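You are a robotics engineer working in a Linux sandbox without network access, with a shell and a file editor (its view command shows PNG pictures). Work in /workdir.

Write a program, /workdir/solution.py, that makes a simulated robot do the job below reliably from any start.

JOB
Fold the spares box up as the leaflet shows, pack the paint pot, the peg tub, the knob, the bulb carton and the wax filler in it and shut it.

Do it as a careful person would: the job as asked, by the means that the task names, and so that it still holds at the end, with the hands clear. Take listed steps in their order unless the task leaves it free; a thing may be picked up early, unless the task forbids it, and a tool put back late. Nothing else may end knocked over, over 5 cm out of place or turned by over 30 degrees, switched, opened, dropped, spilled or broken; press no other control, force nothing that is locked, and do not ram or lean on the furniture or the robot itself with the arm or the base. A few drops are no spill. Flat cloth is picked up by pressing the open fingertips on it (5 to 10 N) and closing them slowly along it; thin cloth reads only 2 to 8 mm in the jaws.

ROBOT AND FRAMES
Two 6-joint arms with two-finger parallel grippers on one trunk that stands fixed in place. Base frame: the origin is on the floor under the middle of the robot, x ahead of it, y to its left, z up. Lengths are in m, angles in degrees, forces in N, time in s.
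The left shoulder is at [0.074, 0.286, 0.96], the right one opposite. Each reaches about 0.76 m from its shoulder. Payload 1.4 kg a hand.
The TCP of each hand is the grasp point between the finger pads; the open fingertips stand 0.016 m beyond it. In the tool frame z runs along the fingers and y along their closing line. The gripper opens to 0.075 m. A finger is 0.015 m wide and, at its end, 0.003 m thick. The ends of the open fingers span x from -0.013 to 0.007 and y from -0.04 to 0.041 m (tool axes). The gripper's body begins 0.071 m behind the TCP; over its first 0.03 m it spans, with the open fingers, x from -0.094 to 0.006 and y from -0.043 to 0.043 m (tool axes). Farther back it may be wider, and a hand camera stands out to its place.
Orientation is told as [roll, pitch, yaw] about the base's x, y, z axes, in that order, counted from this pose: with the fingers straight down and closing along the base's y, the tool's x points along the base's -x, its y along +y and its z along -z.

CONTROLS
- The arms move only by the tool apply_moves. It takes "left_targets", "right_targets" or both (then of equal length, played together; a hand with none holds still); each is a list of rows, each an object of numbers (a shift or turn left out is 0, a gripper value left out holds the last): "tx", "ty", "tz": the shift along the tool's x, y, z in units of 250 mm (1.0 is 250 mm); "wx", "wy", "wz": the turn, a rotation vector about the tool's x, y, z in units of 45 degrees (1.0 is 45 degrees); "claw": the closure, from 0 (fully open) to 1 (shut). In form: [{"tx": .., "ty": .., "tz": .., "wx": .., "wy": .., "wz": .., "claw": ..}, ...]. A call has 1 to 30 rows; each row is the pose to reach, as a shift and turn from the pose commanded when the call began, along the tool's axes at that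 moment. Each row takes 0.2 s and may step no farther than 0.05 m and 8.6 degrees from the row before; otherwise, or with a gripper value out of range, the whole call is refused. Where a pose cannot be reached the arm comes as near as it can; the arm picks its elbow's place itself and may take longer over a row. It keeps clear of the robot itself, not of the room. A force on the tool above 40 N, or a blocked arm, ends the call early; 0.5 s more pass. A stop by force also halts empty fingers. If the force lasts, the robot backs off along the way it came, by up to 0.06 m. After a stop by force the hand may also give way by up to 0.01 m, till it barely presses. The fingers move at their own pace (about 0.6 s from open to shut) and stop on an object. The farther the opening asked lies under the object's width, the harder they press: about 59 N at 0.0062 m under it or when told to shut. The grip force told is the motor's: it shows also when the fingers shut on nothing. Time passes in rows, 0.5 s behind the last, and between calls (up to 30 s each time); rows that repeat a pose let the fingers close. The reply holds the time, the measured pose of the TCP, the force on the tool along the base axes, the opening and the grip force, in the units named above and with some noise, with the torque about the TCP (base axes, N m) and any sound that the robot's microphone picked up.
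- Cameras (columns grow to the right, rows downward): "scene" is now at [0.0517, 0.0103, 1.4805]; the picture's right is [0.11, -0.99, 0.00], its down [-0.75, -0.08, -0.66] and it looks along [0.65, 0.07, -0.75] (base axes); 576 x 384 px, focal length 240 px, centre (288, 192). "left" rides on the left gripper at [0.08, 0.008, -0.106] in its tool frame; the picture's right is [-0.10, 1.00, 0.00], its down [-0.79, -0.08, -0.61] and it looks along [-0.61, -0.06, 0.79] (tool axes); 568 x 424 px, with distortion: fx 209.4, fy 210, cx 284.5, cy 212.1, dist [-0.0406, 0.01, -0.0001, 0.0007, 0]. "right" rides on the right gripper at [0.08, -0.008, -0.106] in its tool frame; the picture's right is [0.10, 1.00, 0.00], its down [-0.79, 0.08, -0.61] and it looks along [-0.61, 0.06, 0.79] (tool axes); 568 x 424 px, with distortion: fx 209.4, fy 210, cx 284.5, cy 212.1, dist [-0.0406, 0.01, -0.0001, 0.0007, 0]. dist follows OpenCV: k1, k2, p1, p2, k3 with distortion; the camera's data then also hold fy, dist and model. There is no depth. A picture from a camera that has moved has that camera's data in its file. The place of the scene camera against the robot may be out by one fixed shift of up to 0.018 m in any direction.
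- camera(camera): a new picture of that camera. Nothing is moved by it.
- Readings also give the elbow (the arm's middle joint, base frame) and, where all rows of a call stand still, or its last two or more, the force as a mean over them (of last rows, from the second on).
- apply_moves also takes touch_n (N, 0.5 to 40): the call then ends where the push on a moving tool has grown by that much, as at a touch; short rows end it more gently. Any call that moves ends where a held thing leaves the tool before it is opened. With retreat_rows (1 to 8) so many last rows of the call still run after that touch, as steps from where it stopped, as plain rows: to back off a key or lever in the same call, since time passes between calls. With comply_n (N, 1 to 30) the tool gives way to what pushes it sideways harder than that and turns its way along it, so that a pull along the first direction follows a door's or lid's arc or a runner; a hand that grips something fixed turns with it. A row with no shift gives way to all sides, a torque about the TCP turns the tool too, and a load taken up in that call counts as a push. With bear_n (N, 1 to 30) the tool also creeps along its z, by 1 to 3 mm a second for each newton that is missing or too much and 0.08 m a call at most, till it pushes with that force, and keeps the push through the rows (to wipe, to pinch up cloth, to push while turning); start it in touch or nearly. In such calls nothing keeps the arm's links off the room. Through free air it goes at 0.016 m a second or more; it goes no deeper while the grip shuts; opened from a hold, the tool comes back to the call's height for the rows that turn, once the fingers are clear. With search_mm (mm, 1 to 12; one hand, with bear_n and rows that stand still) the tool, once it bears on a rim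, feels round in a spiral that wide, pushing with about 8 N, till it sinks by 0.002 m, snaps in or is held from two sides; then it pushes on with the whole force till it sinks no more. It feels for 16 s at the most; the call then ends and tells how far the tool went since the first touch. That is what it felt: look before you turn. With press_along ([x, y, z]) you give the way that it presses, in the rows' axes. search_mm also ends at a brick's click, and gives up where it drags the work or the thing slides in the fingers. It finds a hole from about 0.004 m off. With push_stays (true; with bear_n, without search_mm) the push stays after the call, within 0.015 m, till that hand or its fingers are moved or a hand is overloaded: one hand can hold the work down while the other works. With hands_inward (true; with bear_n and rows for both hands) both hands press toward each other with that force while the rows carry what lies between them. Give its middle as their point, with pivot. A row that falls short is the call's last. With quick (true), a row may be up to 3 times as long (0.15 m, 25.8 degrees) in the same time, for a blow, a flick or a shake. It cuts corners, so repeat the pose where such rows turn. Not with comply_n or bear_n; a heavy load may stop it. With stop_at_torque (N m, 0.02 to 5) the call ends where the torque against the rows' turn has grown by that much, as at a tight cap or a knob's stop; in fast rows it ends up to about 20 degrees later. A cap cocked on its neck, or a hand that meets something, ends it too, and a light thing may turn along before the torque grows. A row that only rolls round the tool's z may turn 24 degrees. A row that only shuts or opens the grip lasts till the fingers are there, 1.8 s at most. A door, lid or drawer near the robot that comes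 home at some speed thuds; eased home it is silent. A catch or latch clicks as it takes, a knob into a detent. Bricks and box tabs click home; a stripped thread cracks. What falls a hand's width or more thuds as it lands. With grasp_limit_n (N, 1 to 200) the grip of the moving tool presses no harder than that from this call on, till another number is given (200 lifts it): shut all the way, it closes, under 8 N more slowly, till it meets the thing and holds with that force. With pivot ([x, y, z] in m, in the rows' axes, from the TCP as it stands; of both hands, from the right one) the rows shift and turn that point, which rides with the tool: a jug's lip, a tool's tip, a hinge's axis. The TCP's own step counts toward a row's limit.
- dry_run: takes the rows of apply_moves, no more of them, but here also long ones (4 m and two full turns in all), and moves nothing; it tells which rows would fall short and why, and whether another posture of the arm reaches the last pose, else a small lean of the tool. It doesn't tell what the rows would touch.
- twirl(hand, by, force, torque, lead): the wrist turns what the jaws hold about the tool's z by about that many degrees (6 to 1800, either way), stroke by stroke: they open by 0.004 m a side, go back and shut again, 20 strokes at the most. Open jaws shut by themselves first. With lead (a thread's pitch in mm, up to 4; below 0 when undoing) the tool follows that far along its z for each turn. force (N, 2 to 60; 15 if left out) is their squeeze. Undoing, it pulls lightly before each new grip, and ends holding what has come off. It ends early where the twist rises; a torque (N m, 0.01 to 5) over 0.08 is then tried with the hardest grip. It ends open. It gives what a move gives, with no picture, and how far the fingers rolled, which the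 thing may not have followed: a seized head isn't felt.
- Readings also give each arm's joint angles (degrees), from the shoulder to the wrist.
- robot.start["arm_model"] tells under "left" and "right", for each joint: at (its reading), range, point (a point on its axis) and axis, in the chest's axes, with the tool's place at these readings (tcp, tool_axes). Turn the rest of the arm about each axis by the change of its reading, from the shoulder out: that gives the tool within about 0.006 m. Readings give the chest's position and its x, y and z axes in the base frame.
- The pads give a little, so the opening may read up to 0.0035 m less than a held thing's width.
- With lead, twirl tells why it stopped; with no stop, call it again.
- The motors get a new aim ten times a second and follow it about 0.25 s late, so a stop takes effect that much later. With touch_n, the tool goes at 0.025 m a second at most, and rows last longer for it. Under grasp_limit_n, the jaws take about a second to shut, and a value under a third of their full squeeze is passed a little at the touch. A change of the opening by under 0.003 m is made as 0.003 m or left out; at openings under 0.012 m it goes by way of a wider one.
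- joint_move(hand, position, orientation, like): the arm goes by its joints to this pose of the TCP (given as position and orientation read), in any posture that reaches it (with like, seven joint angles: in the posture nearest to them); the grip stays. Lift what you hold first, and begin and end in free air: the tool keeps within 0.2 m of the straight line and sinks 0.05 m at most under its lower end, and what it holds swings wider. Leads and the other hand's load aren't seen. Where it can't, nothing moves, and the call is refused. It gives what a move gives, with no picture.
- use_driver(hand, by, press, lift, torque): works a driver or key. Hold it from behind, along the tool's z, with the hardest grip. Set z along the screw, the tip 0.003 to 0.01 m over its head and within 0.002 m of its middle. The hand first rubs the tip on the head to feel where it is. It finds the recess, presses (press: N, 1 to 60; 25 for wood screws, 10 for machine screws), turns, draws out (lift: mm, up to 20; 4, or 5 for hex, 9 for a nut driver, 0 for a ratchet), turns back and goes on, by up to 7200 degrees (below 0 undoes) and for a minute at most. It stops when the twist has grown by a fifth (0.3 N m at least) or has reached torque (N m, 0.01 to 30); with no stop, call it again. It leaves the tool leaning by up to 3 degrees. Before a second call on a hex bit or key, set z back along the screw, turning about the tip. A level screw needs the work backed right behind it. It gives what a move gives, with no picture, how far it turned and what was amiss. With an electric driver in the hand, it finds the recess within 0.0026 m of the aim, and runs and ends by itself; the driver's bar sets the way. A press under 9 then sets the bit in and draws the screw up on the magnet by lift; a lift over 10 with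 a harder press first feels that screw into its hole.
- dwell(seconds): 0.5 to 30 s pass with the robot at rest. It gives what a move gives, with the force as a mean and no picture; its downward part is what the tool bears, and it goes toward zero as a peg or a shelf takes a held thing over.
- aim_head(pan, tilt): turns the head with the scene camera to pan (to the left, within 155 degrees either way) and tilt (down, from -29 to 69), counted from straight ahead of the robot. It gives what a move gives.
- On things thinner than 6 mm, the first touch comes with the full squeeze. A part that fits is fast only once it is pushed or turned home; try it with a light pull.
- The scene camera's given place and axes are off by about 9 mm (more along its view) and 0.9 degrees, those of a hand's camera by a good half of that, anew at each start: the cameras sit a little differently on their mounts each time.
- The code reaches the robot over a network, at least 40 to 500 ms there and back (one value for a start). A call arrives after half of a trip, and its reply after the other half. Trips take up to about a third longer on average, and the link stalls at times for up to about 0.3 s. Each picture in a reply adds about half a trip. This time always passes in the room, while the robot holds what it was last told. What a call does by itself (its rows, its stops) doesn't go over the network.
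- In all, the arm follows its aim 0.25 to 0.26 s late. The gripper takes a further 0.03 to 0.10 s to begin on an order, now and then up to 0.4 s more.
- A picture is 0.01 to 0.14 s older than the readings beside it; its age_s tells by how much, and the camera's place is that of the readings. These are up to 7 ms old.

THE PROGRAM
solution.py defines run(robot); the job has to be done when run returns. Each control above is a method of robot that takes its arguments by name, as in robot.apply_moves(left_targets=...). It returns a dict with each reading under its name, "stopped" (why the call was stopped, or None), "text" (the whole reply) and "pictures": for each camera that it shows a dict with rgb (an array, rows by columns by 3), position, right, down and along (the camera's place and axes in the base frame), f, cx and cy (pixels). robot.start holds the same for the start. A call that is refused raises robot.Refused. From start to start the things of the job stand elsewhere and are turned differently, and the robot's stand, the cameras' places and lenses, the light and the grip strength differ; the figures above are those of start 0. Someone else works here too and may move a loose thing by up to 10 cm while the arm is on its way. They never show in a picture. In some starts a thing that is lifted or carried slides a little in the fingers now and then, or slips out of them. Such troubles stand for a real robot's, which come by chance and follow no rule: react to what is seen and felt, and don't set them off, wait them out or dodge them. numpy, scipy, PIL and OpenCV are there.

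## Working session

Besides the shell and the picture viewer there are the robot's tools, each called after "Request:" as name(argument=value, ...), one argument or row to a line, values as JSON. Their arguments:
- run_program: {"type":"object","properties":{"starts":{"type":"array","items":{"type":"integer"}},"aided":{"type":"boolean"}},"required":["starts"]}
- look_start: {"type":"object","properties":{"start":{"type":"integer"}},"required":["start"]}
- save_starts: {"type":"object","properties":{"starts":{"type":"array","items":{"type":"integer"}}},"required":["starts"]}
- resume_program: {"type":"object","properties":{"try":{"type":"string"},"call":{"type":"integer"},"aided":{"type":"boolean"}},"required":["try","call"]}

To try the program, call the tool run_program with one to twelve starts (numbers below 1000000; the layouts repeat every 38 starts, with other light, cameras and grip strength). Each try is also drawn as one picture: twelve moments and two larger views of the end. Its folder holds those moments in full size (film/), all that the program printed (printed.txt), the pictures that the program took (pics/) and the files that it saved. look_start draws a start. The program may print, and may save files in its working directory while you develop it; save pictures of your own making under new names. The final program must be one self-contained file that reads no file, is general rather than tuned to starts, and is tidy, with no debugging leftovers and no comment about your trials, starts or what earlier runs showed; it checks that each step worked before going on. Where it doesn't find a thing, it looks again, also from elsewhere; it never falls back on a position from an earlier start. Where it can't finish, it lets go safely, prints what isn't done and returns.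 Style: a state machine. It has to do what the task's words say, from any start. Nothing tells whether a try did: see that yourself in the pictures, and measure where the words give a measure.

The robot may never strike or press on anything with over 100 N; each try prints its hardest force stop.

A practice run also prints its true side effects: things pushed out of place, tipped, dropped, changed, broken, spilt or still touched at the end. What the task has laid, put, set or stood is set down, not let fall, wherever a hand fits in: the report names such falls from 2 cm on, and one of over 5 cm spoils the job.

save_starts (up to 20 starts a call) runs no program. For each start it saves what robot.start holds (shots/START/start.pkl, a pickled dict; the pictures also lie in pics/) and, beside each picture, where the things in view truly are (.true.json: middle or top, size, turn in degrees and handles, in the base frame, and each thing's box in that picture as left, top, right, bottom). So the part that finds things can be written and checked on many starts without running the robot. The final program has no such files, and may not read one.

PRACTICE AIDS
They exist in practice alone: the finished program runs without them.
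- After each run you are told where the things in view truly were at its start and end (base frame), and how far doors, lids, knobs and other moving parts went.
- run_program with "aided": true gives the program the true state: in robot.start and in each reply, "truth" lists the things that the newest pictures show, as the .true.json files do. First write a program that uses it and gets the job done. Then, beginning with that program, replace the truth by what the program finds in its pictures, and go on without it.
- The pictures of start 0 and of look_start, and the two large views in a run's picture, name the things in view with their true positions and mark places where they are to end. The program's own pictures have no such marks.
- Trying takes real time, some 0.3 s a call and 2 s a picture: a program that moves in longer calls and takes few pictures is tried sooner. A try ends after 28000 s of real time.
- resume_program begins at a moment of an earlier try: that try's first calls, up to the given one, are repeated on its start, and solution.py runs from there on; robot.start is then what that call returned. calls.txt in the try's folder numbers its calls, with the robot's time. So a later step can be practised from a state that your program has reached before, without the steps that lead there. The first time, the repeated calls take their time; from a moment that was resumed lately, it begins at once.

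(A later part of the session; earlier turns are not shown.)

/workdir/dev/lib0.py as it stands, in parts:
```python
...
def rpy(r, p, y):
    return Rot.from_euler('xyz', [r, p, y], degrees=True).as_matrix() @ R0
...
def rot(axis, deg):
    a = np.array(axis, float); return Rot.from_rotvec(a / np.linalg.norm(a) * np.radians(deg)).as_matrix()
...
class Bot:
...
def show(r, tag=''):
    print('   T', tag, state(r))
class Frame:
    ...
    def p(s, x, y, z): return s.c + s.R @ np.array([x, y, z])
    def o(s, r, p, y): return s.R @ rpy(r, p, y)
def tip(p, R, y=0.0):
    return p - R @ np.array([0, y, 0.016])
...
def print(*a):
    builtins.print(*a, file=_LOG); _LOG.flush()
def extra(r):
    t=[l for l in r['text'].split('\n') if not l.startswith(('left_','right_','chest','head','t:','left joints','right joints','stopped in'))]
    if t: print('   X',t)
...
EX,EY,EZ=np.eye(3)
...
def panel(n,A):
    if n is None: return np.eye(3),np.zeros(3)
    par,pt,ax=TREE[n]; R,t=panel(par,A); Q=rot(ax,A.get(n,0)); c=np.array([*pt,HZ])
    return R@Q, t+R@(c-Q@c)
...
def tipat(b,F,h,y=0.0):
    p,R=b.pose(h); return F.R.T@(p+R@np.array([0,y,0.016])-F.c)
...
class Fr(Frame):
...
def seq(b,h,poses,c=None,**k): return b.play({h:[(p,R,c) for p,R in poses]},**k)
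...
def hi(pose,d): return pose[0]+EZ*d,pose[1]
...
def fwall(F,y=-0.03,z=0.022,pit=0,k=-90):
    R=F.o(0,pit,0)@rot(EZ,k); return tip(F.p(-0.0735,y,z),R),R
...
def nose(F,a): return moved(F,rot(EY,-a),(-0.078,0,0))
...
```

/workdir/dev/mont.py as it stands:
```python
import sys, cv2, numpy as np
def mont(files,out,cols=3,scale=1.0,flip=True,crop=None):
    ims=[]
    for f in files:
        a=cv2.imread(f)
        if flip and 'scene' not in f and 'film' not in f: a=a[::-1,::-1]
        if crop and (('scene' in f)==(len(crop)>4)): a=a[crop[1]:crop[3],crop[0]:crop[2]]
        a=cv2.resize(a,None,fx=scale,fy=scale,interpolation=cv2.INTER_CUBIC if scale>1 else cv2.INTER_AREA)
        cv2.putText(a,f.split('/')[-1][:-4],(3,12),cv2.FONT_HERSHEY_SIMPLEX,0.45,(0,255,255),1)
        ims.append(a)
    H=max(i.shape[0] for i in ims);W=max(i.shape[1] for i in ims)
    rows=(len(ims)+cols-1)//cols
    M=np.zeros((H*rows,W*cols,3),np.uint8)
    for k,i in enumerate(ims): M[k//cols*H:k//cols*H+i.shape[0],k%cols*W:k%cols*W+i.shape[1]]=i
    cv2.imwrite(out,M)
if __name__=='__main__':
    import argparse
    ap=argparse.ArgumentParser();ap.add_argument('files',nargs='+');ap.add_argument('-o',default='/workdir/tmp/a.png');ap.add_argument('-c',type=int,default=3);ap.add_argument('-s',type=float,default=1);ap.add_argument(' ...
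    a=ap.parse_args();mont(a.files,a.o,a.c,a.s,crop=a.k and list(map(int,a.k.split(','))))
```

Request:
resume_program(
  try="041_start14",
  call=387,
  aided=true,
)

```text
start 14: the program ran to its end; ended at 718 s after 28 calls; force stops 0; side effects: none; picture: runs/042_start14/film.png
truly, at the start (base frame, m): spares box middle [0.395, 0.037, 0.741], turned -74.0 degrees; paint pot middle [0.708, -0.201, 0.77], turned -90.0 degrees; spares box inside top [0.396, 0.037, 0.743], turned -74.0 degrees; peg tub middle [0.686, -0.285, 0.765], turned -90.0 degrees; knob middle [0.621, -0.201, 0.766], turned -90.0 degrees; bulb carton middle [0.591, -0.283, 0.768], turned -82.0 degrees; wax filler middle [0.518, -0.221, 0.762], turned -95.0 degrees; spares box wall top middle [0.272, 0.002, 0.741], turned to -0.0 degrees (shut 90.0, open 0.0); spares box front wall middle [0.298, 0.009, 0.741], turned to -0.0 degrees (shut 90.0, open 0.0); spares box inner wall middle [0.247, -0.006, 0.741], turned to 0.0 degrees (shut 90.0, open 0.0); spares box left front ear middle [0.26, 0.133, 0.741], turned to -0.0 degrees (shut 90.0, open 0.0); spares box right front ear middle [0.332, -0.116, 0.741], turned to -0.0 degrees (shut 90.0, open 0.0); spares box left side middle [0.358, 0.162, 0.741], turned to 0.0 degrees (shut 90.0, open 0.0); spares box right side middle [0.431, -0.088, 0.741], turned to 0.0 degrees (shut 90.0, open 0.0); spares box back wall middle [0.491, 0.065, 0.741], turned to -0.0 degrees (shut 90.0, open 0.0); spares box left back ear middle [0.454, 0.189, 0.741], turned to 0.0 degrees (shut 90.0, open 0.0)
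truly, at the end (base frame, m): spares box middle [0.346, 0.006, 0.742], turned -77.0 degrees; paint pot middle [0.708, -0.201, 0.77], turned -90.0 degrees; spares box inside top [0.348, 0.006, 0.743], turned -77.0 degrees; peg tub middle [0.686, -0.285, 0.765], turned -90.0 degrees; knob middle [0.622, -0.201, 0.766], turned -90.0 degrees; bulb carton middle [0.591, -0.283, 0.768], turned -82.0 degrees; wax filler middle [0.518, -0.221, 0.762], turned -95.0 degrees; spares box right lid wing middle [0.563, -0.05, 0.759], turned to 83.5 degrees (shut 90.0, open 0.0); spares box lid middle [0.536, 0.05, 0.741], turned to 0.0 degrees (shut 90.0, open 0.0); spares box lid flap middle [0.608, 0.067, 0.761], turned to 83.7 degrees (shut 90.0, open 0.0); spares box right back ear middle [0.441, -0.055, 0.766], turned to 78.2 degrees (shut 90.0, open 0.0); spares box back wall middle [0.444, 0.029, 0.742], turned to -0.0 degrees (shut 90.0, open 0.0); spares board middle [0.616, -0.243, 0.746], turned -90.0 degrees; spares box right side middle [0.371, -0.098, 0.765], turned to 88.8 degrees (shut 90.0, open 0.0); spares box left lid wing middle [0.516, 0.152, 0.759], turned to 84.4 degrees (shut 90.0, open 0.0); spares box left back ear middle [0.403, 0.102, 0.766], turned to 80.7 degrees (shut 90.0, open 0.0)
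truly, parts that move: spares box wall top turns from 90 (shut) to 0 (open) degrees: -0 at the start, -0 to 79 on the way, 78.9 at the end; spares box front wall turns from 90 (shut) to 0 (open) degrees: -0 at the start, -0 to 90.5 on the way, 89.5 at the end; spares box inner wall turns from 90 (shut) to 0 (open) degrees: 0 at the start, 0 to 102.5 on the way, 100.1 at the end; spares box left front ear turns from 90 (shut) to 0 (open) degrees: -0 at the start, -0 to -0 on the way, -0 at the end; spares box right front ear turns from 90 (shut) to 0 (open) degrees: -0 at the start, -0 to 90 on the way, 89.6 at the end; spares box left side turns from 90 (shut) to 0 (open) degrees: 0 at the start, 0 to 88.8 on the way, 88.8 at the end; spares box right side turns from 90 (shut) to 0 (open) degrees: 0 at the start, 0 to 88.8 on the way, 88.8 at the end; spares box back wall turns from 90 (shut) to 0 (open) degrees: -0 at the start, -1.2 to 1.4 on the way, -0 at the end
```

```bash
cd /workdir && cat > dev/lg <<'E'
#!/bin/bash
cat runs/$1*/log.txt | sed -E 's/FW=(89|90) //; s/[LR]FE=(89|90) //g; s/RBE=78 //; s/LBE=81 //; s/[LR]S=(88|89) //g; s/IW=10[0-3] //; s/ WT=7[89]//'
E
chmod +x dev/lg; dev/lg 042; python3 dev/mont.py runs/042*/pics/*.png -c 4 -s 0.6; tail -2 runs/042*/calls.txt
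```

```text
671 r [272  18 788] lag [0 0 0] [0 0 0] F [ 0 -1 -1] g29.7  ([0.355, 0.035, 0.744], -97.0, 1) LW=44 TUCK=84
675 r [ 364 -298  899] lag [-4 -2  1] [0 1 0] F [ 1 -1  0] g29.7  ([0.355, 0.035, 0.744], -96.0, 1) LW=44 TUCK=84 RW=1 RS=89
679 l [567  91 761] lag [-3  1 -2] [1 1 0] F [-2  3  1] g1.9  ([0.359, 0.038, 0.742], -96.0, 0) LW=144 TUCK=84 RW=1 RS=89
   T  LW=144 TUCK=84 RW=1 RS=89
687 l [573 116 776] lag [-6  1 -3] [0 1 0] F [ 2 -1  1] g1.9  ([0.361, 0.037, 0.742], -96.0, 0) LW=91 TUCK=84 RW=1 RS=89
689 l [525 139 775] lag [-8  1 -3] [0 1 0] F [3 0 0] g1.9  ([0.355, -0.007, 0.741], -75.0, 0) LW=90 TUCK=84 RW=1 RS=89
691 l [523 141 774] lag [-6 -1 -2] [0 0 0] F [0 2 1] g1.9  ([0.356, -0.007, 0.742], -75.0, 0) LW=91 TUCK=84 RW=1 RS=89
692 l [507 146 792] lag [ 4 -1  8] [-1 -2  0] F [ 2 -2 -1] g1.9  ([0.342, -0.007, 0.746], -75.0, 3) BW=1 LW=82 LID=1 TUCK=84 RW=1 RS=89
   T  BW=1 LW=82 LID=1 TUCK=84 RW=1 RS=89
off [0.    0.    0.015]
698 r [580 -63 786] lag [-2  3  1] [0 0 0] F [ 1 -1 -1] g59.7  ([0.341, -0.006, 0.746], -75.0, 3) BW=1 LW=82 LID=1 TUCK=84 RW=1
699 l [516 142 773] lag [ 0  1 -1] [-1  0  0] F [-5  3  3] g1.9  ([0.349, -0.007, 0.75], -75.0, 4) LW=91 TUCK=84 RW=1
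700 r [577 -64 786] lag [0 6 9] [ 1 -1  1] F [ 2 -1 -2] g29.7  ([0.349, -0.004, 0.756], -75.0, 8) LW=95 TUCK=84 RW=1
701 r [578 -68 780] lag [ 3 -6 -9] [-1  2 -2] F [-1 -1  2] g2.4  ([0.35, -0.006, 0.749], -75.0, 4) LW=90 LID=-1 TUCK=84 RW=39
702 l [517 144 774] lag [-1 -1 -2] [-1  0  0] F [-1  0  1] g30.0  ([0.351, -0.002, 0.75], -76.0, 4) BW=-1 LW=85 LID=-2 TUCK=84 RW=39
705 l [358 350 898] lag [2 0 2] [-1 -2  0] F [2 0 0] g30.0  ([0.351, -0.001, 0.75], -76.0, 4) BW=-1 LW=85 LID=-2 TUCK=84 RW=39 RS=89
709 r [572 -24 766] lag [-2 -5 -7] [-2  0  0] F [1 0 2] g2.2  ([0.354, -0.002, 0.744], -75.0, 2) LW=85 LID=2 TUCK=84 RW=142 RS=89
   T  ([0.354, -0.003, 0.744], -75.0, 2) LW=85 LID=2 TUCK=84 RW=142
717 r [575 -52 774] lag [ 1 -1 -1] [1 0 0] F [1 1 2] g2.2  ([0.359, -0.036, 0.824], -79.0, 50) LW=85 LID=-1 TUCK=84 RW=141
718 r [574 -53 773] lag [ 1 -1 -1] [1 0 0] F [1 1 0] g30.0  ([0.346, 0.006, 0.742], -77.0, 0) LW=84 TUCK=84 RW=84
   T  LW=84 TUCK=84 RW=84 RS=89
414 718.4 s apply_moves
415 718.4 s camera
```

View /workdir/tmp/a.png

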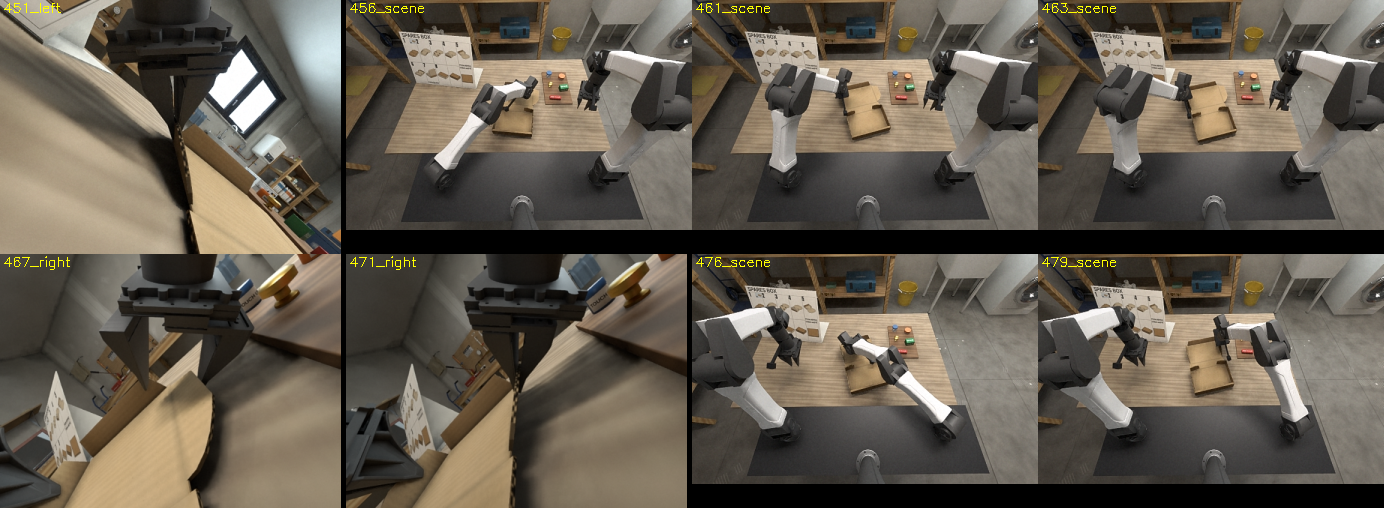

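```bash
cd /workdir
cat >> dev/lib0.py <<'E'
def rod(F,bw,lid,X=0.22,Y=0.075,off=0.0,beta=-20,lean=48):
    Rp,t=panel('LID',{'BW':bw,'LID':lid}); R=F.R@rot(EX,-lean)@rpy(0,beta,0)
    return tip(F.p(*(Rp@np.array([X,Y,-off])+t)),R),R
E
cat dev/lib0.py - > solution.py <<'E'
def run(robot):
    b = Bot(robot); b.lax=5
    cam=lambda c: robot.camera(camera=c)
    L,Rr='left','right'
    G=Fr(0.346,0.006,13)
    P=fwall(G,-0.04); seq(b,Rr,[hi(b.cmd[Rr],0.07),hi(P,0.07),P],0.5); seq(b,Rr,[P],1)
    seq(b,Rr,[fwall(nose(G,9),-0.04)])
    A=rod(G,0,0,0.21,0.15,-0.008,-30); seq(b,L,[hi(A,0.06),A,rod(G,0,0,0.21,0.08,-0.008,-30)],1); cam(L)
    seq(b,Rr,[hi(P,-0.008)])
    for a in (20,40,60,80,93):
        seq(b,L,[rod(G,a,0,0.21,0.075,0.02-0.022*a/90,-30+a/4)],step=0.015)
    cam(L); show(cam('scene')); robot.dwell(seconds=5)
    for a in (15,30,40):
        seq(b,L,[rod(G,90,a,0.22,0.075,-0.004,-7)],step=0.015)
    cam(L);cam(Rr); show(cam('scene'))
    P=b.cmd[Rr]; seq(b,Rr,[P],0.7); V=(np.array([0.30,-0.22,0.86]),G.o(40,-10,0))
    seq(b,Rr,[(G.p(-0.075,-0.06,0.075),P[1]),(G.p(-0.07,-0.2,0.1),P[1]),V]); cam(Rr)
    for a in (50,60,68,75,82,90,100):
        seq(b,L,[rod(G,90,a,0.235,0.06,-0.004,-7,40)],step=0.015); cam(Rr)
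    show(cam('scene'))
E
HOME_POSE=1 python3 dev/fake.py 14  2>&1 | tail -1;  tail -2 log.txt | cut -c1-200
```

```text
RuntimeError: unreachable
30 l [298  67 827] lag [0 0 0] [0 0 0] F [0 0 1] g0.0  
UNREACHABLE left -5.410169790878483 (array([0.2952, 0.0663, 0.8136]), array([-40.2112,  -5.3568,  17.5127]), array([ 27.5367,  13.8723, 146.5002, -14.0828,  66.0673,  50.4353]))
```

```bash
cd /workdir && sed -i "s/    seq(b,Rr,\[fwall(nose(G,9),-0.04)\])/    G=Fr(0.38,0.0,13); P=fwall(G,-0.04); seq(b,Rr,[P]); regrip(b,Rr); G=Frame(cam('scene')); seq(b,Rr,[fwall(nose(Fr(0.38,0,13),9),-0.04)])/" solution.py;  HOME_POSE=1 python3 dev/fake.py 14 solution.py "d['spares box'].update(centre=[.38,0,.74],yaw=-77)" 2>&1 | tail -1;  tail -2 log.txt | cut -c1-200
```

```text
40 l [331  61 779] lag [0 0 0] [0 0 0] F [0 0 1] g0.0  
   T  
```

Request:
resume_program(
  try="042_start14",
  call=415,
  aided=true,
)

```text
start 14: the program ran to its end; ended at 761 s after 42 calls; force stops 0; side effects: spares flap is still touched; picture: runs/043_start14/film.png
truly, at the start (base frame, m): spares box middle [0.395, 0.037, 0.741], turned -74.0 degrees; paint pot middle [0.708, -0.201, 0.77], turned -90.0 degrees; spares box inside top [0.396, 0.037, 0.743], turned -74.0 degrees; peg tub middle [0.686, -0.285, 0.765], turned -90.0 degrees; knob middle [0.621, -0.201, 0.766], turned -90.0 degrees; bulb carton middle [0.591, -0.283, 0.768], turned -82.0 degrees; wax filler middle [0.518, -0.221, 0.762], turned -95.0 degrees; spares box wall top middle [0.272, 0.002, 0.741], turned to -0.0 degrees (shut 90.0, open 0.0); spares box front wall middle [0.298, 0.009, 0.741], turned to -0.0 degrees (shut 90.0, open 0.0); spares box inner wall middle [0.247, -0.006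, 0.741], turned to 0.0 degrees (shut 90.0, open 0.0); spares box left front ear middle [0.26, 0.133, 0.741], turned to -0.0 degrees (shut 90.0, open 0.0); spares box right front ear middle [0.332, -0.116, 0.741], turned to -0.0 degrees (shut 90.0, open 0.0); spares box left side middle [0.358, 0.162, 0.741], turned to 0.0 degrees (shut 90.0, open 0.0); spares box right side middle [0.431, -0.088, 0.741], turned to 0.0 degrees (shut 90.0, open 0.0); spares box back wall middle [0.491, 0.065, 0.741], turned to -0.0 degrees (shut 90.0, open 0.0); spares box left back ear middle [0.454, 0.189, 0.741], turned to 0.0 degrees (shut 90.0, open 0.0)
truly, at the end (base frame, m): spares box middle [0.253, -0.146, 0.744], turned -31.0 degrees; paint pot middle [0.708, -0.201, 0.77], turned -90.0 degrees; spares box inside top [0.254, -0.144, 0.745], turned -31.0 degrees; peg tub middle [0.686, -0.285, 0.765], turned -90.0 degrees; knob middle [0.622, -0.201, 0.766], turned -90.0 degrees; bulb carton middle [0.591, -0.283, 0.768], turned -82.0 degrees; wax filler middle [0.518, -0.221, 0.762], turned -95.0 degrees; spares box lid middle [0.343, 0.003, 0.795], turned to 41.5 degrees (shut 90.0, open 0.0); spares box lid flap middle [0.363, 0.036, 0.861], turned to 83.7 degrees (shut 90.0, open 0.0); spares box left lid wing middle [0.248, 0.048, 0.81], turned to 83.0 degrees (shut 90.0, open 0.0); spares box right side middle [0.345, -0.201, 0.768], turned to 88.8 degrees (shut 90.0, open 0.0); spares box wall top middle [0.216, -0.207, 0.794], turned to 79.0 degrees (shut 90.0, open 0.0); spares box inner wall middle [0.217, -0.205, 0.771], turned to 99.9 degrees (shut 90.0, open 0.0); spares box front wall middle [0.214, -0.211, 0.77], turned to 89.5 degrees (shut 90.0, open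 0.0); spares box back wall middle [0.305, -0.06, 0.743], turned to 5.4 degrees (shut 90.0, open 0.0); spares box right back ear middle [0.363, -0.12, 0.765], turned to 78.8 degrees (shut 90.0, open 0.0)
truly, parts that move: spares box wall top turns from 90 (shut) to 0 (open) degrees: -0 at the start, -0 to 79.8 on the way, 79 at the end; spares box front wall turns from 90 (shut) to 0 (open) degrees: -0 at the start, -0 to 90.5 on the way, 89.5 at the end; spares box inner wall turns from 90 (shut) to 0 (open) degrees: 0 at the start, 0 to 102.2 on the way, 99.9 at the end; spares box left front ear turns from 90 (shut) to 0 (open) degrees: -0 at the start, -0 to -0 on the way, -0 at the end; spares box right front ear turns from 90 (shut) to 0 (open) degrees: -0 at the start, -0 to 90 on the way, 89.6 at the end; spares box left side turns from 90 (shut) to 0 (open) degrees: 0 at the start, 0 to 88.8 on the way, 88.8 at the end; spares box right side turns from 90 (shut) to 0 (open) degrees: 0 at the start, 0 to 88.8 on the way, 88.8 at the end; spares box back wall turns from 90 (shut) to 0 (open) degrees: -0 at the start, -1.2 to 23.6 on the way, 5.4 at the end
```

```bash
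cd /workdir && dev/lg 043; python3 dev/mont.py runs/043*/pics/*.png -c 4 -s 0.6; grep camera runs/043*/calls.txt | tail -15 | tr '\n' ' '
```

```text
723 r [281 -47 780] lag [ 2 -2 -2] [-1 -1  0] F [-1  0  2] g37.0  ([0.346, 0.006, 0.742], -77.0, 0)
724 r [282 -48 780] lag [ 2 -2 -2] [-1 -1  0] F [-1  0  1] g8.6  ([0.35, 0.002, 0.742], -80.0, 0)
725 r [315 -54 780] lag [ 2 -1 -1] [-1  0  1] F [-1 -1  1] g8.6  ([0.382, -0.002, 0.742], -80.0, 0)
726 r [316 -53 779] lag [ 1 -2 -1] [-1  0  0] F [0 1 1] g8.6  ([0.383, -0.002, 0.741], -80.0, 0)
728 r [311 -54 781] lag [ 1 -2 -3] [ 0 -1  0] F [2 3 2] g8.6  ([0.382, -0.003, 0.752], -80.0, 7) BW=-1
731 l [564 126 760] lag [ 3 -3 -3] [0 0 0] F [-3  1  1] g0.0  ([0.382, -0.005, 0.752], -80.0, 7) LW=84 TUCK=84
732 r [317 -54 778] lag [ 1 -1 -8] [-1  0  1] F [-1 -3  4] g8.6  ([0.385, -0.005, 0.742], -81.0, 0) BW=8 LW=84 LID=4 TUCK=84
733 l [562 126 769] lag [ 4 -8 12] [-2 -1 -1] F [ 1  1 -2] g0.0  BW=11 LW=84 LID=6 TUCK=84
734 l [545 126 809] lag [  1 -11  19] [-3 -1 -2] F [ 1  0 -4] g0.0  ([0.386, -0.005, 0.743], -81.0, 1) BW=21 LW=84 LID=18 TUCK=84 RBE=79 WT=80
736 l [517 125 847] lag [ -6 -17  17] [-4  0 -3] F [ 1  1 -2] g0.0  ([0.388, -0.005, 0.744], -82.0, 2) BW=24 LW=84 LID=44 TUCK=84 RBE=80 WT=80
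737 l [476 110 877] lag [-10  -9   6] [-2  2 -2] F [-1  2 -2] g0.0  ([0.388, -0.005, 0.743], -81.0, 1) LW=84 LID=76 TUCK=84 RBE=81
738 l [450 101 890] lag [-17  -6  -5] [-1  3 -2] F [0 2 0] g0.0  ([0.386, -0.004, 0.743], -80.0, 1) LBE=82 LW=84 LID=84 TUCK=84 RBE=81
   T  LBE=82 LW=84 LID=84 TUCK=84
745 l [440 101 898] lag [-25  -9  -7] [-1  6 -2] F [6 2 0] g0.0  ([0.381, -0.001, 0.742], -79.0, 0) LBE=86 LW=84 LID=84 TUCK=84 RBE=84
746 l [434 101 898] lag [-42 -13 -17] [-1 10 -4] F [7 4 3] g0.0  ([0.377, -0.002, 0.741], -78.0, 0) LBE=88 LW=83 LID=84 TUCK=84 RBE=86
747 l [432 100 898] lag [-54 -14 -26] [-1 12 -5] F [7 6 7] g0.0  LBE=89 LW=83 LID=84 TUCK=84 RBE=87
   T  LBE=89 LW=83 LID=84 TUCK=84 RBE=87
749 r [308 -60 776] lag [10  4 -6] [ 1 -2 -1] F [-3 -1  4] g21.3  ([0.357, 0.002, 0.741], -62.0, 0) BW=23 LBE=86 LW=83 LID=86 TUCK=84 WT=80
753 r [ 298 -219  858] lag [ 2 -1  2] [ 0 -1  0] F [2 0 0] g23.2  ([0.272, -0.1, 0.741], -37.0, 0) LW=83 LID=46 TUCK=84 RBE=79 RW=82
754 l [357  66 869] lag [ 2 -1  1] [0 0 0] F [-2  1 -1] g0.0  ([0.265, -0.111, 0.741], -35.0, 0) BW=10 LW=83 LID=50 TUCK=84 RW=82
756 l [348  63 858] lag [ 1  1 -4] [0 0 0] F [-1  1  0] g0.0  ([0.262, -0.116, 0.741], -34.0, 0) BW=10 LW=83 LID=50 TUCK=84 RW=82
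757 l [341  61 844] lag [ 1  1 -4] [0 0 0] F [0 1 0] g0.0  ([0.262, -0.118, 0.741], -33.0, 0) BW=10 LW=83 LID=50 TUCK=84 RW=82
758 l [338  61 831] lag [ 0  0 -4] [0 0 0] F [1 0 1] g0.0  ([0.261, -0.119, 0.741], -33.0, 0) BW=10 LW=83 LID=49 TUCK=84
758 l [334  60 818] lag [ 1  1 -4] [0 0 0] F [-1  0  0] g0.0  ([0.261, -0.12, 0.741], -33.0, 0) BW=10 LW=83 LID=49 TUCK=84
759 l [335  59 803] lag [ 0  2 -5] [0 0 0] F [0 0 2] g0.0  ([0.259, -0.128, 0.742], -32.0, 0) BW=8 LW=83 LID=46 TUCK=84
760 l [336  59 783] lag [ 0  2 -5] [0 0 0] F [0 2 2] g0.0  ([0.253, -0.145, 0.744], -31.0, 2) BW=5 LW=83 LID=42 TUCK=84 RBE=79
   T  ([0.253, -0.146, 0.744], -31.0, 2) BW=5 LW=83 LID=42 TUCK=84 RBE=79
424 731.0 s camera 431 738.3 s camera 432 738.4 s camera 437 746.9 s camera 438 747.0 s camera 439 747.1 s camera 442 753.3 s camera 444 754.3 s camera 446 755.6 s camera 448 756.7 s camera 450 757.5 s camera 452 758.4 s camera 454 759.4 s camera 456 760.5 s camera 457 760.6 s camera 
```

View /workdir/tmp/a.png

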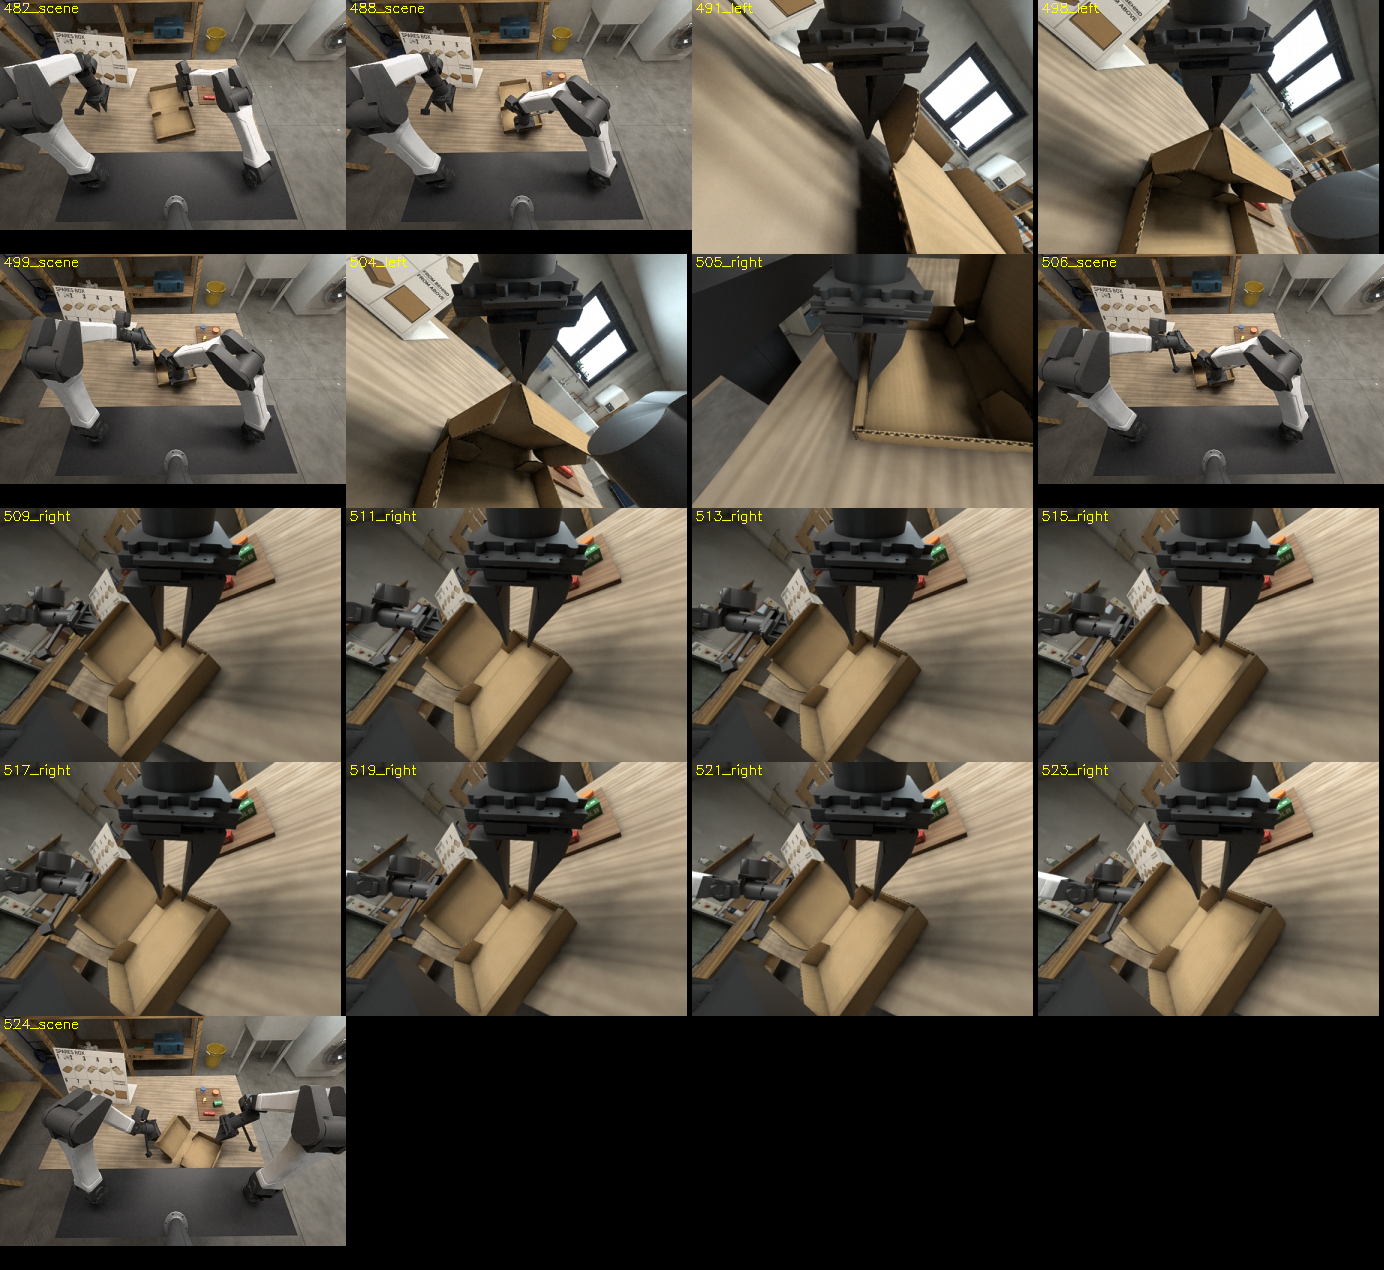

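```bash
cd /workdir
cat dev/lib0.py - > solution.py <<'E'
def run(robot):
    b = Bot(robot); b.lax=5
    cam=lambda c: robot.camera(camera=c)
    L,Rr='left','right'
    G=Fr(0.383,-0.002,10); P=fwall(Fr(0.38,0,13),-0.04); b.cmd[Rr]=fwall(nose(Fr(0.38,0,13),9),-0.04)
    A=rod(G,0,0,0.14,0.15,-0.006,-20); seq(b,L,[hi(A,0.06),A,rod(G,0,0,0.14,0.085,-0.006,-20)],1); cam(L)
    seq(b,Rr,[hi(P,-0.012)])
    for a in (20,40,60,80,95,105):
        seq(b,L,[rod(G,a,0,0.14,0.075,0.015-0.022*min(a,90)/90,-20+a/5)],step=0.015); cam(Rr)
    cam(L); robot.dwell(seconds=6); show(cam('scene'))
    for a in (80,60,40): seq(b,L,[rod(G,a,0,0.14,0.075,0.0,-10)],step=0.015)
    show(cam('scene'))
E
HOME_POSE=1 python3 dev/fake.py 14  2>&1 | tail -1;  tail -2 log.txt | cut -c1-200
```

```text
21 l [489 105 792] lag [0 0 0] [0 0 0] F [0 0 1] g0.0  
   T  
```

Request:
resume_program(
  try="043_start14",
  call=422,
  aided=true,
)

```text
start 14: the program ran to its end; ended at 748 s after 22 calls; force stops 0; side effects: spares front is still touched; spares inner is still touched; spares lid is still touched; picture: runs/044_start14/film.png
truly, at the start (base frame, m): spares box middle [0.395, 0.037, 0.741], turned -74.0 degrees; paint pot middle [0.708, -0.201, 0.77], turned -90.0 degrees; spares box inside top [0.396, 0.037, 0.743], turned -74.0 degrees; peg tub middle [0.686, -0.285, 0.765], turned -90.0 degrees; knob middle [0.621, -0.201, 0.766], turned -90.0 degrees; bulb carton middle [0.591, -0.283, 0.768], turned -82.0 degrees; wax filler middle [0.518, -0.221, 0.762], turned -95.0 degrees; spares box wall top middle [0.272, 0.002, 0.741], turned to -0.0 degrees (shut 90.0, open 0.0); spares box front wall middle [0.298, 0.009, 0.741], turned to -0.0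 degrees (shut 90.0, open 0.0); spares box inner wall middle [0.247, -0.006, 0.741], turned to 0.0 degrees (shut 90.0, open 0.0); spares box left front ear middle [0.26, 0.133, 0.741], turned to -0.0 degrees (shut 90.0, open 0.0); spares box right front ear middle [0.332, -0.116, 0.741], turned to -0.0 degrees (shut 90.0, open 0.0); spares box left side middle [0.358, 0.162, 0.741], turned to 0.0 degrees (shut 90.0, open 0.0); spares box right side middle [0.431, -0.088, 0.741], turned to 0.0 degrees (shut 90.0, open 0.0); spares box back wall middle [0.491, 0.065, 0.741], turned to -0.0 degrees (shut 90.0, open 0.0); spares box left back ear middle [0.454, 0.189, 0.741], turned to 0.0 degrees (shut 90.0, open 0.0)
truly, at the end (base frame, m): spares box middle [0.382, -0.011, 0.743], turned -81.0 degrees; paint pot middle [0.708, -0.201, 0.77], turned -90.0 degrees; spares box inside top [0.384, -0.011, 0.745], turned -81.0 degrees; peg tub middle [0.686, -0.285, 0.765], turned -90.0 degrees; knob middle [0.622, -0.201, 0.766], turned -90.0 degrees; bulb carton middle [0.591, -0.283, 0.768], turned -82.0 degrees; spares box right front ear middle [0.321, -0.1, 0.766], turned to 89.8 degrees (shut 90.0, open 0.0); spares box wall top middle [0.31, -0.023, 0.791], turned to 71.6 degrees (shut 90.0, open 0.0); spares box inner wall middle [0.313, -0.022, 0.769], turned to 108.6 degrees (shut 90.0, open 0.0); spares box front wall middle [0.306, -0.023, 0.767], turned to 90.4 degrees (shut 90.0, open 0.0); spares box left back ear middle [0.445, 0.079, 0.769], turned to 85.1 degrees (shut 90.0, open 0.0); spares box left lid wing middle [0.514, 0.112, 0.844], turned to 84.3 degrees (shut 90.0, open 0.0); spares box right side middle [0.398, -0.118, 0.765], turned to 88.5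 degrees (shut 90.0, open 0.0); spares box back wall middle [0.474, 0.002, 0.76], turned to 45.5 degrees (shut 90.0, open 0.0); spares box lid middle [0.54, 0.011, 0.828], turned to 0.3 degrees (shut 90.0, open 0.0); spares box left side middle [0.366, 0.094, 0.769], turned to 88.5 degrees (shut 90.0, open 0.0)
truly, parts that move: spares box wall top turns from 90 (shut) to 0 (open) degrees: -0 at the start, -0 to 79.9 on the way, 71.6 at the end; spares box front wall turns from 90 (shut) to 0 (open) degrees: -0 at the start, -0 to 90.6 on the way, 90.4 at the end; spares box inner wall turns from 90 (shut) to 0 (open) degrees: 0 at the start, 0 to 108.6 on the way, 108.6 at the end; spares box left front ear turns from 90 (shut) to 0 (open) degrees: -0 at the start, -0 to -0 on the way, -0 at the end; spares box right front ear turns from 90 (shut) to 0 (open) degrees: -0 at the start, -0 to 90 on the way, 89.8 at the end; spares box left side turns from 90 (shut) to 0 (open) degrees: 0 at the start, 0 to 88.8 on the way, 88.5 at the end; spares box right side turns from 90 (shut) to 0 (open) degrees: 0 at the start, 0 to 88.8 on the way, 88.5 at the end; spares box back wall turns from 90 (shut) to 0 (open) degrees: -0 at the start, -1.2 to 80 on the way, 45.5 at the end
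```

```bash
cd /workdir && dev/lg 044; python3 dev/mont.py $(ls runs/044*/pics/*.png | tail -8) -c 4 -s 0.6; grep camera runs/044*/calls.txt | tail -10 | tr '\n' ' '
```

```text
731 l [496 117 759] lag [ 3 -1 -3] [0 0 0] F [ 1  1 -1] g0.0  ([0.382, -0.004, 0.752], -80.0, 7) BW=-1 LW=84
732 r [318 -53 778] lag [  0  -3 -12] [-1  1  1] F [-5 -2  5] g8.6  ([0.386, -0.002, 0.744], -80.0, 2) BW=15 LW=84 TUCK=84
733 l [500 119 756] lag [  2 -12   6] [-2 -1 -2] F [-2  1 -1] g0.0  ([0.387, -0.002, 0.744], -81.0, 2) BW=13 LW=84 TUCK=84
734 l [495 120 768] lag [ -3 -15  20] [-4  0 -3] F [ 2  2 -6] g0.0  ([0.387, -0.002, 0.745], -81.0, 2) BW=19 LW=84 TUCK=84 RW=83
735 l [488 124 780] lag [-14 -22  26] [-6  2 -3] F [ 2  2 -5] g0.0  ([0.385, -0.001, 0.748], -80.0, 4) BW=21 FW=91 LW=84 TUCK=84 RBE=79 RW=83 WT=80
736 l [480 126 790] lag [-30 -28  25] [-8  6 -4] F [ 8  4 -8] g0.0  ([0.382, 0.0, 0.752], -78.0, 6) BW=23 FW=91 LW=84 TUCK=84 RBE=79 RW=83 WT=80
737 l [472 128 792] lag [-40 -33  23] [-9  8 -5] F [ 8  5 -6] g0.0  ([0.379, 0.001, 0.752], -77.0, 6) BW=25 FW=91 LW=84 LID=-1 TUCK=84 RBE=80 RW=83 WT=80
738 l [468 128 791] lag [-46 -35  21] [-9  9 -6] F [11  5 -8] g0.0  ([0.377, 0.0, 0.751], -77.0, 5) BW=26 FW=91 LW=84 LID=-1 TUCK=84 RBE=81 RW=83
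   T  ([0.376, -0.008, 0.743], -79.0, 1) BW=80 IW=108 LBE=89 LW=84 LID=-2 WT=73
746 l [454 111 801] lag [ -1 -13  13] [-3 -1 -2] F [ 1  0 -2] g0.0  ([0.378, -0.009, 0.743], -80.0, 1) BW=75 IW=108 LBE=88 LW=84 WT=72
747 l [471 110 799] lag [ 2 -8  7] [-2  0 -1] F [-1  1 -4] g0.0  ([0.381, -0.01, 0.743], -81.0, 1) BW=62 IW=108 LBE=87 LW=84 WT=72
748 l [488 111 789] lag [ 2 -6  3] [-2 -1 -1] F [-3  1  1] g0.0  ([0.382, -0.011, 0.743], -81.0, 1) BW=46 IW=109 LBE=85 LW=84 WT=72
   T  BW=46 IW=109 LBE=85 LW=84 WT=72
424 730.8 s camera 427 732.6 s camera 429 733.7 s camera 431 734.7 s camera 433 735.8 s camera 435 736.9 s camera 437 737.7 s camera 438 737.8 s camera 440 744.5 s camera 444 747.6 s camera 
```

View /workdir/tmp/a.png

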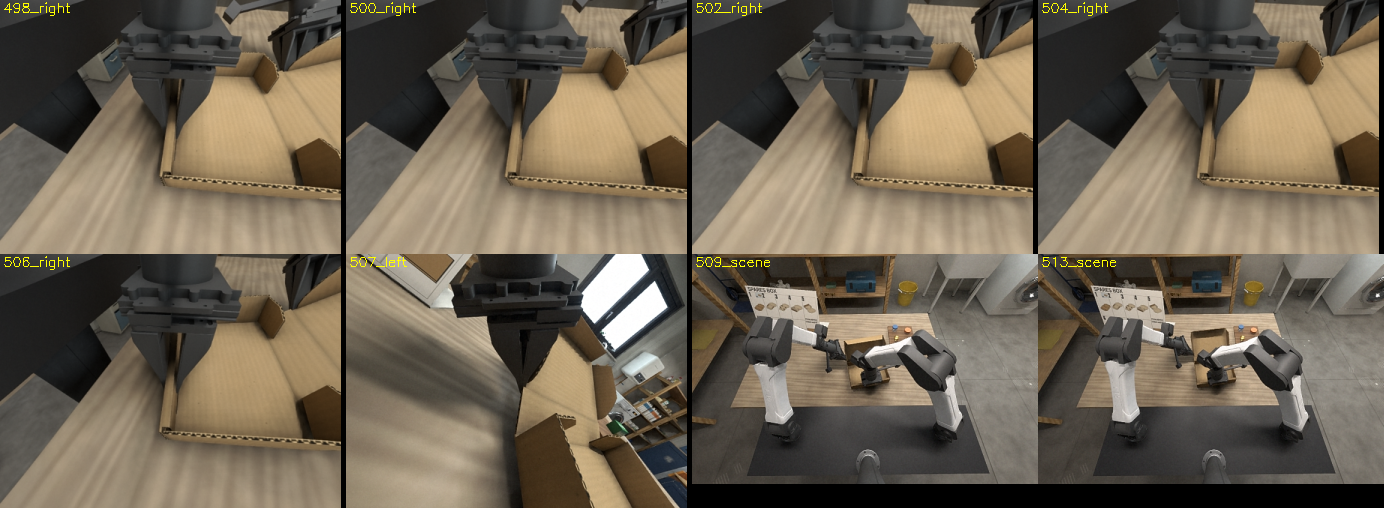

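```bash
cd /workdir
cat dev/lib0.py - > solution.py <<'E'
def run(robot):
    b = Bot(robot); b.lax=5
    cam=lambda c: robot.camera(camera=c)
    L,Rr='left','right'
    G=Fr(0.385,-0.003,10); P=fwall(Fr(0.38,0,13),-0.04); b.cmd[Rr]=fwall(nose(Fr(0.38,0,13),9),-0.04)
    X=0.175; r=X-0.0766
    A=rod(G,0,0,X,0.15,-0.006,-20); seq(b,L,[hi(A,0.06),A,rod(G,0,0,X,0.085,-0.006,-20)],1)
    seq(b,Rr,[hi(P,-0.012)])
    lead=0.015; last=-99
    for i in range(14):
        t=tipat(b,G,L); a=np.degrees(np.arctan2(t[2],t[0]-0.0766)); print('a',a,t)
        if a>85: break
        lead=lead+0.008 if a-last<4 else (0.025 if a>30 else lead); last=a
        seq(b,L,[rod(G,a,0,X,0.075,-lead,-20+a/5)],step=0.015)
    cam(L); extra(robot.dwell(seconds=6)); show(cam('scene'))
    seq(b,L,[rod(G,88,0,0.245,0.065,0.0,-5)],step=0.015)
    for a in (15,28):
        seq(b,L,[rod(G,90,a,0.245,0.065,-0.008,-5)],step=0.015)
    cam(L);cam(Rr); show(cam('scene'))
E
HOME_POSE=1 python3 dev/fake.py 14  2>&1 | tail -1;  tail -2 log.txt | cut -c1-200
```

```text
16 l [384  75 903] lag [0 0 0] [0 0 0] F [0 0 1] g0.0  
   T  
```

Request:
resume_program(
  try="043_start14",
  call=422,
  aided=true,
)

```text
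start 14: the program ran to its end; ended at 754 s after 25 calls; force stops 0; side effects: spares front is still touched; spares inner is still touched; spares lid is still touched; spares flap is still touched; picture: runs/045_start14/film.png
truly, at the start (base frame, m): spares box middle [0.395, 0.037, 0.741], turned -74.0 degrees; paint pot middle [0.708, -0.201, 0.77], turned -90.0 degrees; spares box inside top [0.396, 0.037, 0.743], turned -74.0 degrees; peg tub middle [0.686, -0.285, 0.765], turned -90.0 degrees; knob middle [0.621, -0.201, 0.766], turned -90.0 degrees; bulb carton middle [0.591, -0.283, 0.768], turned -82.0 degrees; wax filler middle [0.518, -0.221, 0.762], turned -95.0 degrees; spares box wall top middle [0.272, 0.002, 0.741], turned to -0.0 degrees (shut 90.0, open 0.0); spares box front wall middle [0.298, 0.009, 0.741], turned to -0.0 degrees (shut 90.0, open 0.0); spares box inner wall middle [0.247, -0.006, 0.741], turned to 0.0 degrees (shut 90.0, open 0.0); spares box left front ear middle [0.26, 0.133, 0.741], turned to -0.0 degrees (shut 90.0, open 0.0); spares box right front ear middle [0.332, -0.116, 0.741], turned to -0.0 degrees (shut 90.0, open 0.0); spares box left side middle [0.358, 0.162, 0.741], turned to 0.0 degrees (shut 90.0, open 0.0); spares box right side middle [0.431, -0.088, 0.741], turned to 0.0 degrees (shut 90.0, open 0.0); spares box back wall middle [0.491, 0.065, 0.741], turned to -0.0 degrees (shut 90.0, open 0.0); spares box left back ear middle [0.454, 0.189, 0.741], turned to 0.0 degrees (shut 90.0, open 0.0)
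truly, at the end (base frame, m): spares box middle [0.383, -0.003, 0.741], turned -80.0 degrees; paint pot middle [0.708, -0.201, 0.77], turned -90.0 degrees; spares box inside top [0.385, -0.003, 0.743], turned -80.0 degrees; peg tub middle [0.686, -0.285, 0.765], turned -90.0 degrees; knob middle [0.622, -0.201, 0.766], turned -90.0 degrees; spares box right front ear middle [0.324, -0.093, 0.766], turned to 89.6 degrees (shut 90.0, open 0.0); spares box wall top middle [0.311, -0.016, 0.789], turned to 78.4 degrees (shut 90.0, open 0.0); spares box inner wall middle [0.314, -0.016, 0.767], turned to 102.0 degrees (shut 90.0, open 0.0); spares box front wall middle [0.307, -0.017, 0.765], turned to 89.9 degrees (shut 90.0, open 0.0); spares box left lid wing middle [0.412, 0.107, 0.859], turned to 84.3 degrees (shut 90.0, open 0.0); spares box right side middle [0.402, -0.109, 0.765], turned to 88.8 degrees (shut 90.0, open 0.0); spares box lid flap middle [0.417, 0.003, 0.928], turned to 82.8 degrees (shut 90.0, open 0.0); spares box lid middle [0.449, 0.009, 0.859], turned to 13.6 degrees (shut 90.0, open 0.0); spares box left back ear middle [0.441, 0.089, 0.766], turned to 89.3 degrees (shut 90.0, open 0.0); spares box right back ear middle [0.47, -0.07, 0.766], turned to 89.3 degrees (shut 90.0, open 0.0); spares box right lid wing middle [0.449, -0.097, 0.859], turned to 83.3 degrees (shut 90.0, open 0.0)
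truly, parts that move: spares box wall top turns from 90 (shut) to 0 (open) degrees: -0 at the start, -0 to 80.4 on the way, 78.4 at the end; spares box front wall turns from 90 (shut) to 0 (open) degrees: -0 at the start, -0 to 90.5 on the way, 89.9 at the end; spares box inner wall turns from 90 (shut) to 0 (open) degrees: 0 at the start, 0 to 102.2 on the way, 102 at the end; spares box left front ear turns from 90 (shut) to 0 (open) degrees: -0 at the start, -0 to -0 on the way, -0 at the end; spares box right front ear turns from 90 (shut) to 0 (open) degrees: -0 at the start, -0 to 90 on the way, 89.6 at the end; spares box left side turns from 90 (shut) to 0 (open) degrees: 0 at the start, 0 to 88.8 on the way, 88.8 at the end; spares box right side turns from 90 (shut) to 0 (open) degrees: 0 at the start, 0 to 88.8 on the way, 88.8 at the end; spares box back wall turns from 90 (shut) to 0 (open) degrees: -0 at the start, -1.2 to 77.4 on the way, 77.4 at the end
```

```bash
cd /workdir && dev/lg 045; python3 dev/mont.py $(ls runs/045*/pics/*.png | tail -4) -c 4 -s 0.6; grep camera runs/045*/calls.txt | tail -5 | tr '\n' ' '
```

```text
731 l [532 122 759] lag [ 3 -1 -3] [0 0 0] F [-1  1  0] g0.0  ([0.382, -0.004, 0.752], -80.0, 7) BW=-1 LW=84
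732 r [318 -54 778] lag [  0  -2 -12] [-1  0  1] F [-2 -2  4] g8.6  ([0.385, -0.003, 0.743], -81.0, 1) BW=9 LW=84 LID=3
a 4.173689389785314 [0.1741 0.0891 0.0071]
733 l [534 124 759] lag [  2 -13  14] [-2 -1 -2] F [-2  2 -1] g0.0  ([0.386, -0.003, 0.743], -81.0, 1) BW=9 LW=84 LID=3
a 4.672710736611383 [0.1739 0.0888 0.008 ]
734 l [533 124 765] lag [  3 -13  16] [-2 -1 -2] F [ 0  2 -3] g0.0  BW=12 LW=84 LID=4
a 8.567965165517549 [0.1728 0.0889 0.0145]
734 l [530 122 779] lag [  2 -12  16] [-3 -2 -2] F [ 3  2 -3] g0.0  ([0.387, -0.004, 0.744], -81.0, 2) BW=19 LW=84 LID=7
a 17.0282887661388 [0.1693 0.0879 0.0284]
735 l [526 123 789] lag [ -1 -14  20] [-3 -1 -2] F [ 6  2 -6] g0.0  BW=21 LW=84 LID=12 WT=80
a 23.190845157011896 [0.1658 0.0893 0.0382]
736 l [522 124 797] lag [ -3 -16  21] [-4  0 -2] F [ 3  2 -4] g0.0  ([0.387, -0.004, 0.745], -81.0, 2) BW=23 LW=84 LID=14 WT=80
a 28.178149586046853 [0.1616 0.0907 0.0455]
737 l [519 124 802] lag [ -6 -17  22] [-5  0 -3] F [ 2  2 -4] g0.0  ([0.387, -0.004, 0.745], -81.0, 3) BW=25 LW=84 LID=16 WT=80
a 32.046688593472325 [0.1586 0.0915 0.0513]
738 l [511 125 814] lag [ -7 -19  22] [-5  0 -3] F [-1  2 -3] g0.0  ([0.387, -0.004, 0.746], -81.0, 3) BW=28 LBE=82 LW=84 LID=22 WT=80
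a 39.77909413249794 [0.1513 0.0939 0.0622]
738 l [509 123 817] lag [ -7 -17  16] [-4  1 -3] F [ 1  2 -2] g0.0  ([0.388, -0.005, 0.745], -82.0, 2) BW=36 LBE=84 LW=84 LID=15 WT=80
a 42.9820608476131 [0.1477 0.0915 0.0663]
739 l [499 120 828] lag [ -7 -16  14] [-4  0 -3] F [ 2  4 -4] g0.0  ([0.388, -0.006, 0.744], -82.0, 2) BW=47 LBE=86 LW=84 LID=15
a 51.50958268243554 [0.1379 0.0909 0.0771]
740 l [494 118 832] lag [ -9 -16  11] [-4  1 -3] F [ 3  2 -2] g0.0  ([0.389, -0.006, 0.744], -82.0, 2) BW=53 LBE=86 LW=84 LID=14
a 56.00767873615002 [0.1315 0.0897 0.0813]
741 l [487 117 836] lag [ -9 -16  11] [-3  1 -3] F [ 0  2 -2] g0.0  ([0.388, -0.006, 0.744], -82.0, 2) BW=58 LBE=87 LW=84 LID=14
a 60.49205933350728 [0.1247 0.0895 0.085 ]
742 l [481 115 840] lag [-10 -15  10] [-3  1 -3] F [ 2  2 -1] g0.0  ([0.389, -0.007, 0.744], -82.0, 2) LBE=87 LW=84 LID=14
a 64.930424613945 [0.1179 0.0889 0.0884]
742 l [473 114 842] lag [-10 -15   9] [-3  1 -3] F [ 0  2 -2] g0.0  LBE=88 LW=84 LID=14
a 69.92346403632915 [0.1098 0.0887 0.0908]
743 l [466 112 844] lag [-10 -15   9] [-3  1 -2] F [ 5  2 -4] g0.0  ([0.388, -0.007, 0.744], -82.0, 2) LBE=88 LW=84 LID=14
   T  ([0.388, -0.007, 0.743], -82.0, 1) BW=77 LBE=88 LW=84 LID=14
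751 l [455  91 917] lag [-2 -4  3] [-1  1 -1] F [ 1  1 -1] g0.0  ([0.388, -0.006, 0.743], -82.0, 1) LBE=89 LW=84 LID=13 TUCK=84 RBE=89
   ODD ['the right forearm leant on something, up to 4 N']
753 l [434  89 918] lag [-26 -10  -3] [-2  6 -3] F [8 3 0] g0.0  ([0.385, -0.004, 0.742], -81.0, 1) LBE=89 LW=84 LID=13 TUCK=84 RBE=89
   ODD ['the right forearm leant on something, up to 9 N']
754 l [432  91 917] lag [-48 -16 -14] [-2 10 -5] F [9 5 2] g0.0  ([0.383, -0.003, 0.741], -80.0, 0) LBE=89 LW=84 LID=14 TUCK=83 RBE=89
   T  LBE=89 LW=84 LID=14 TUCK=83 RBE=89 RW=83
439 743.1 s camera 441 749.8 s camera 445 753.8 s camera 446 753.9 s camera 447 754.0 s camera 
```

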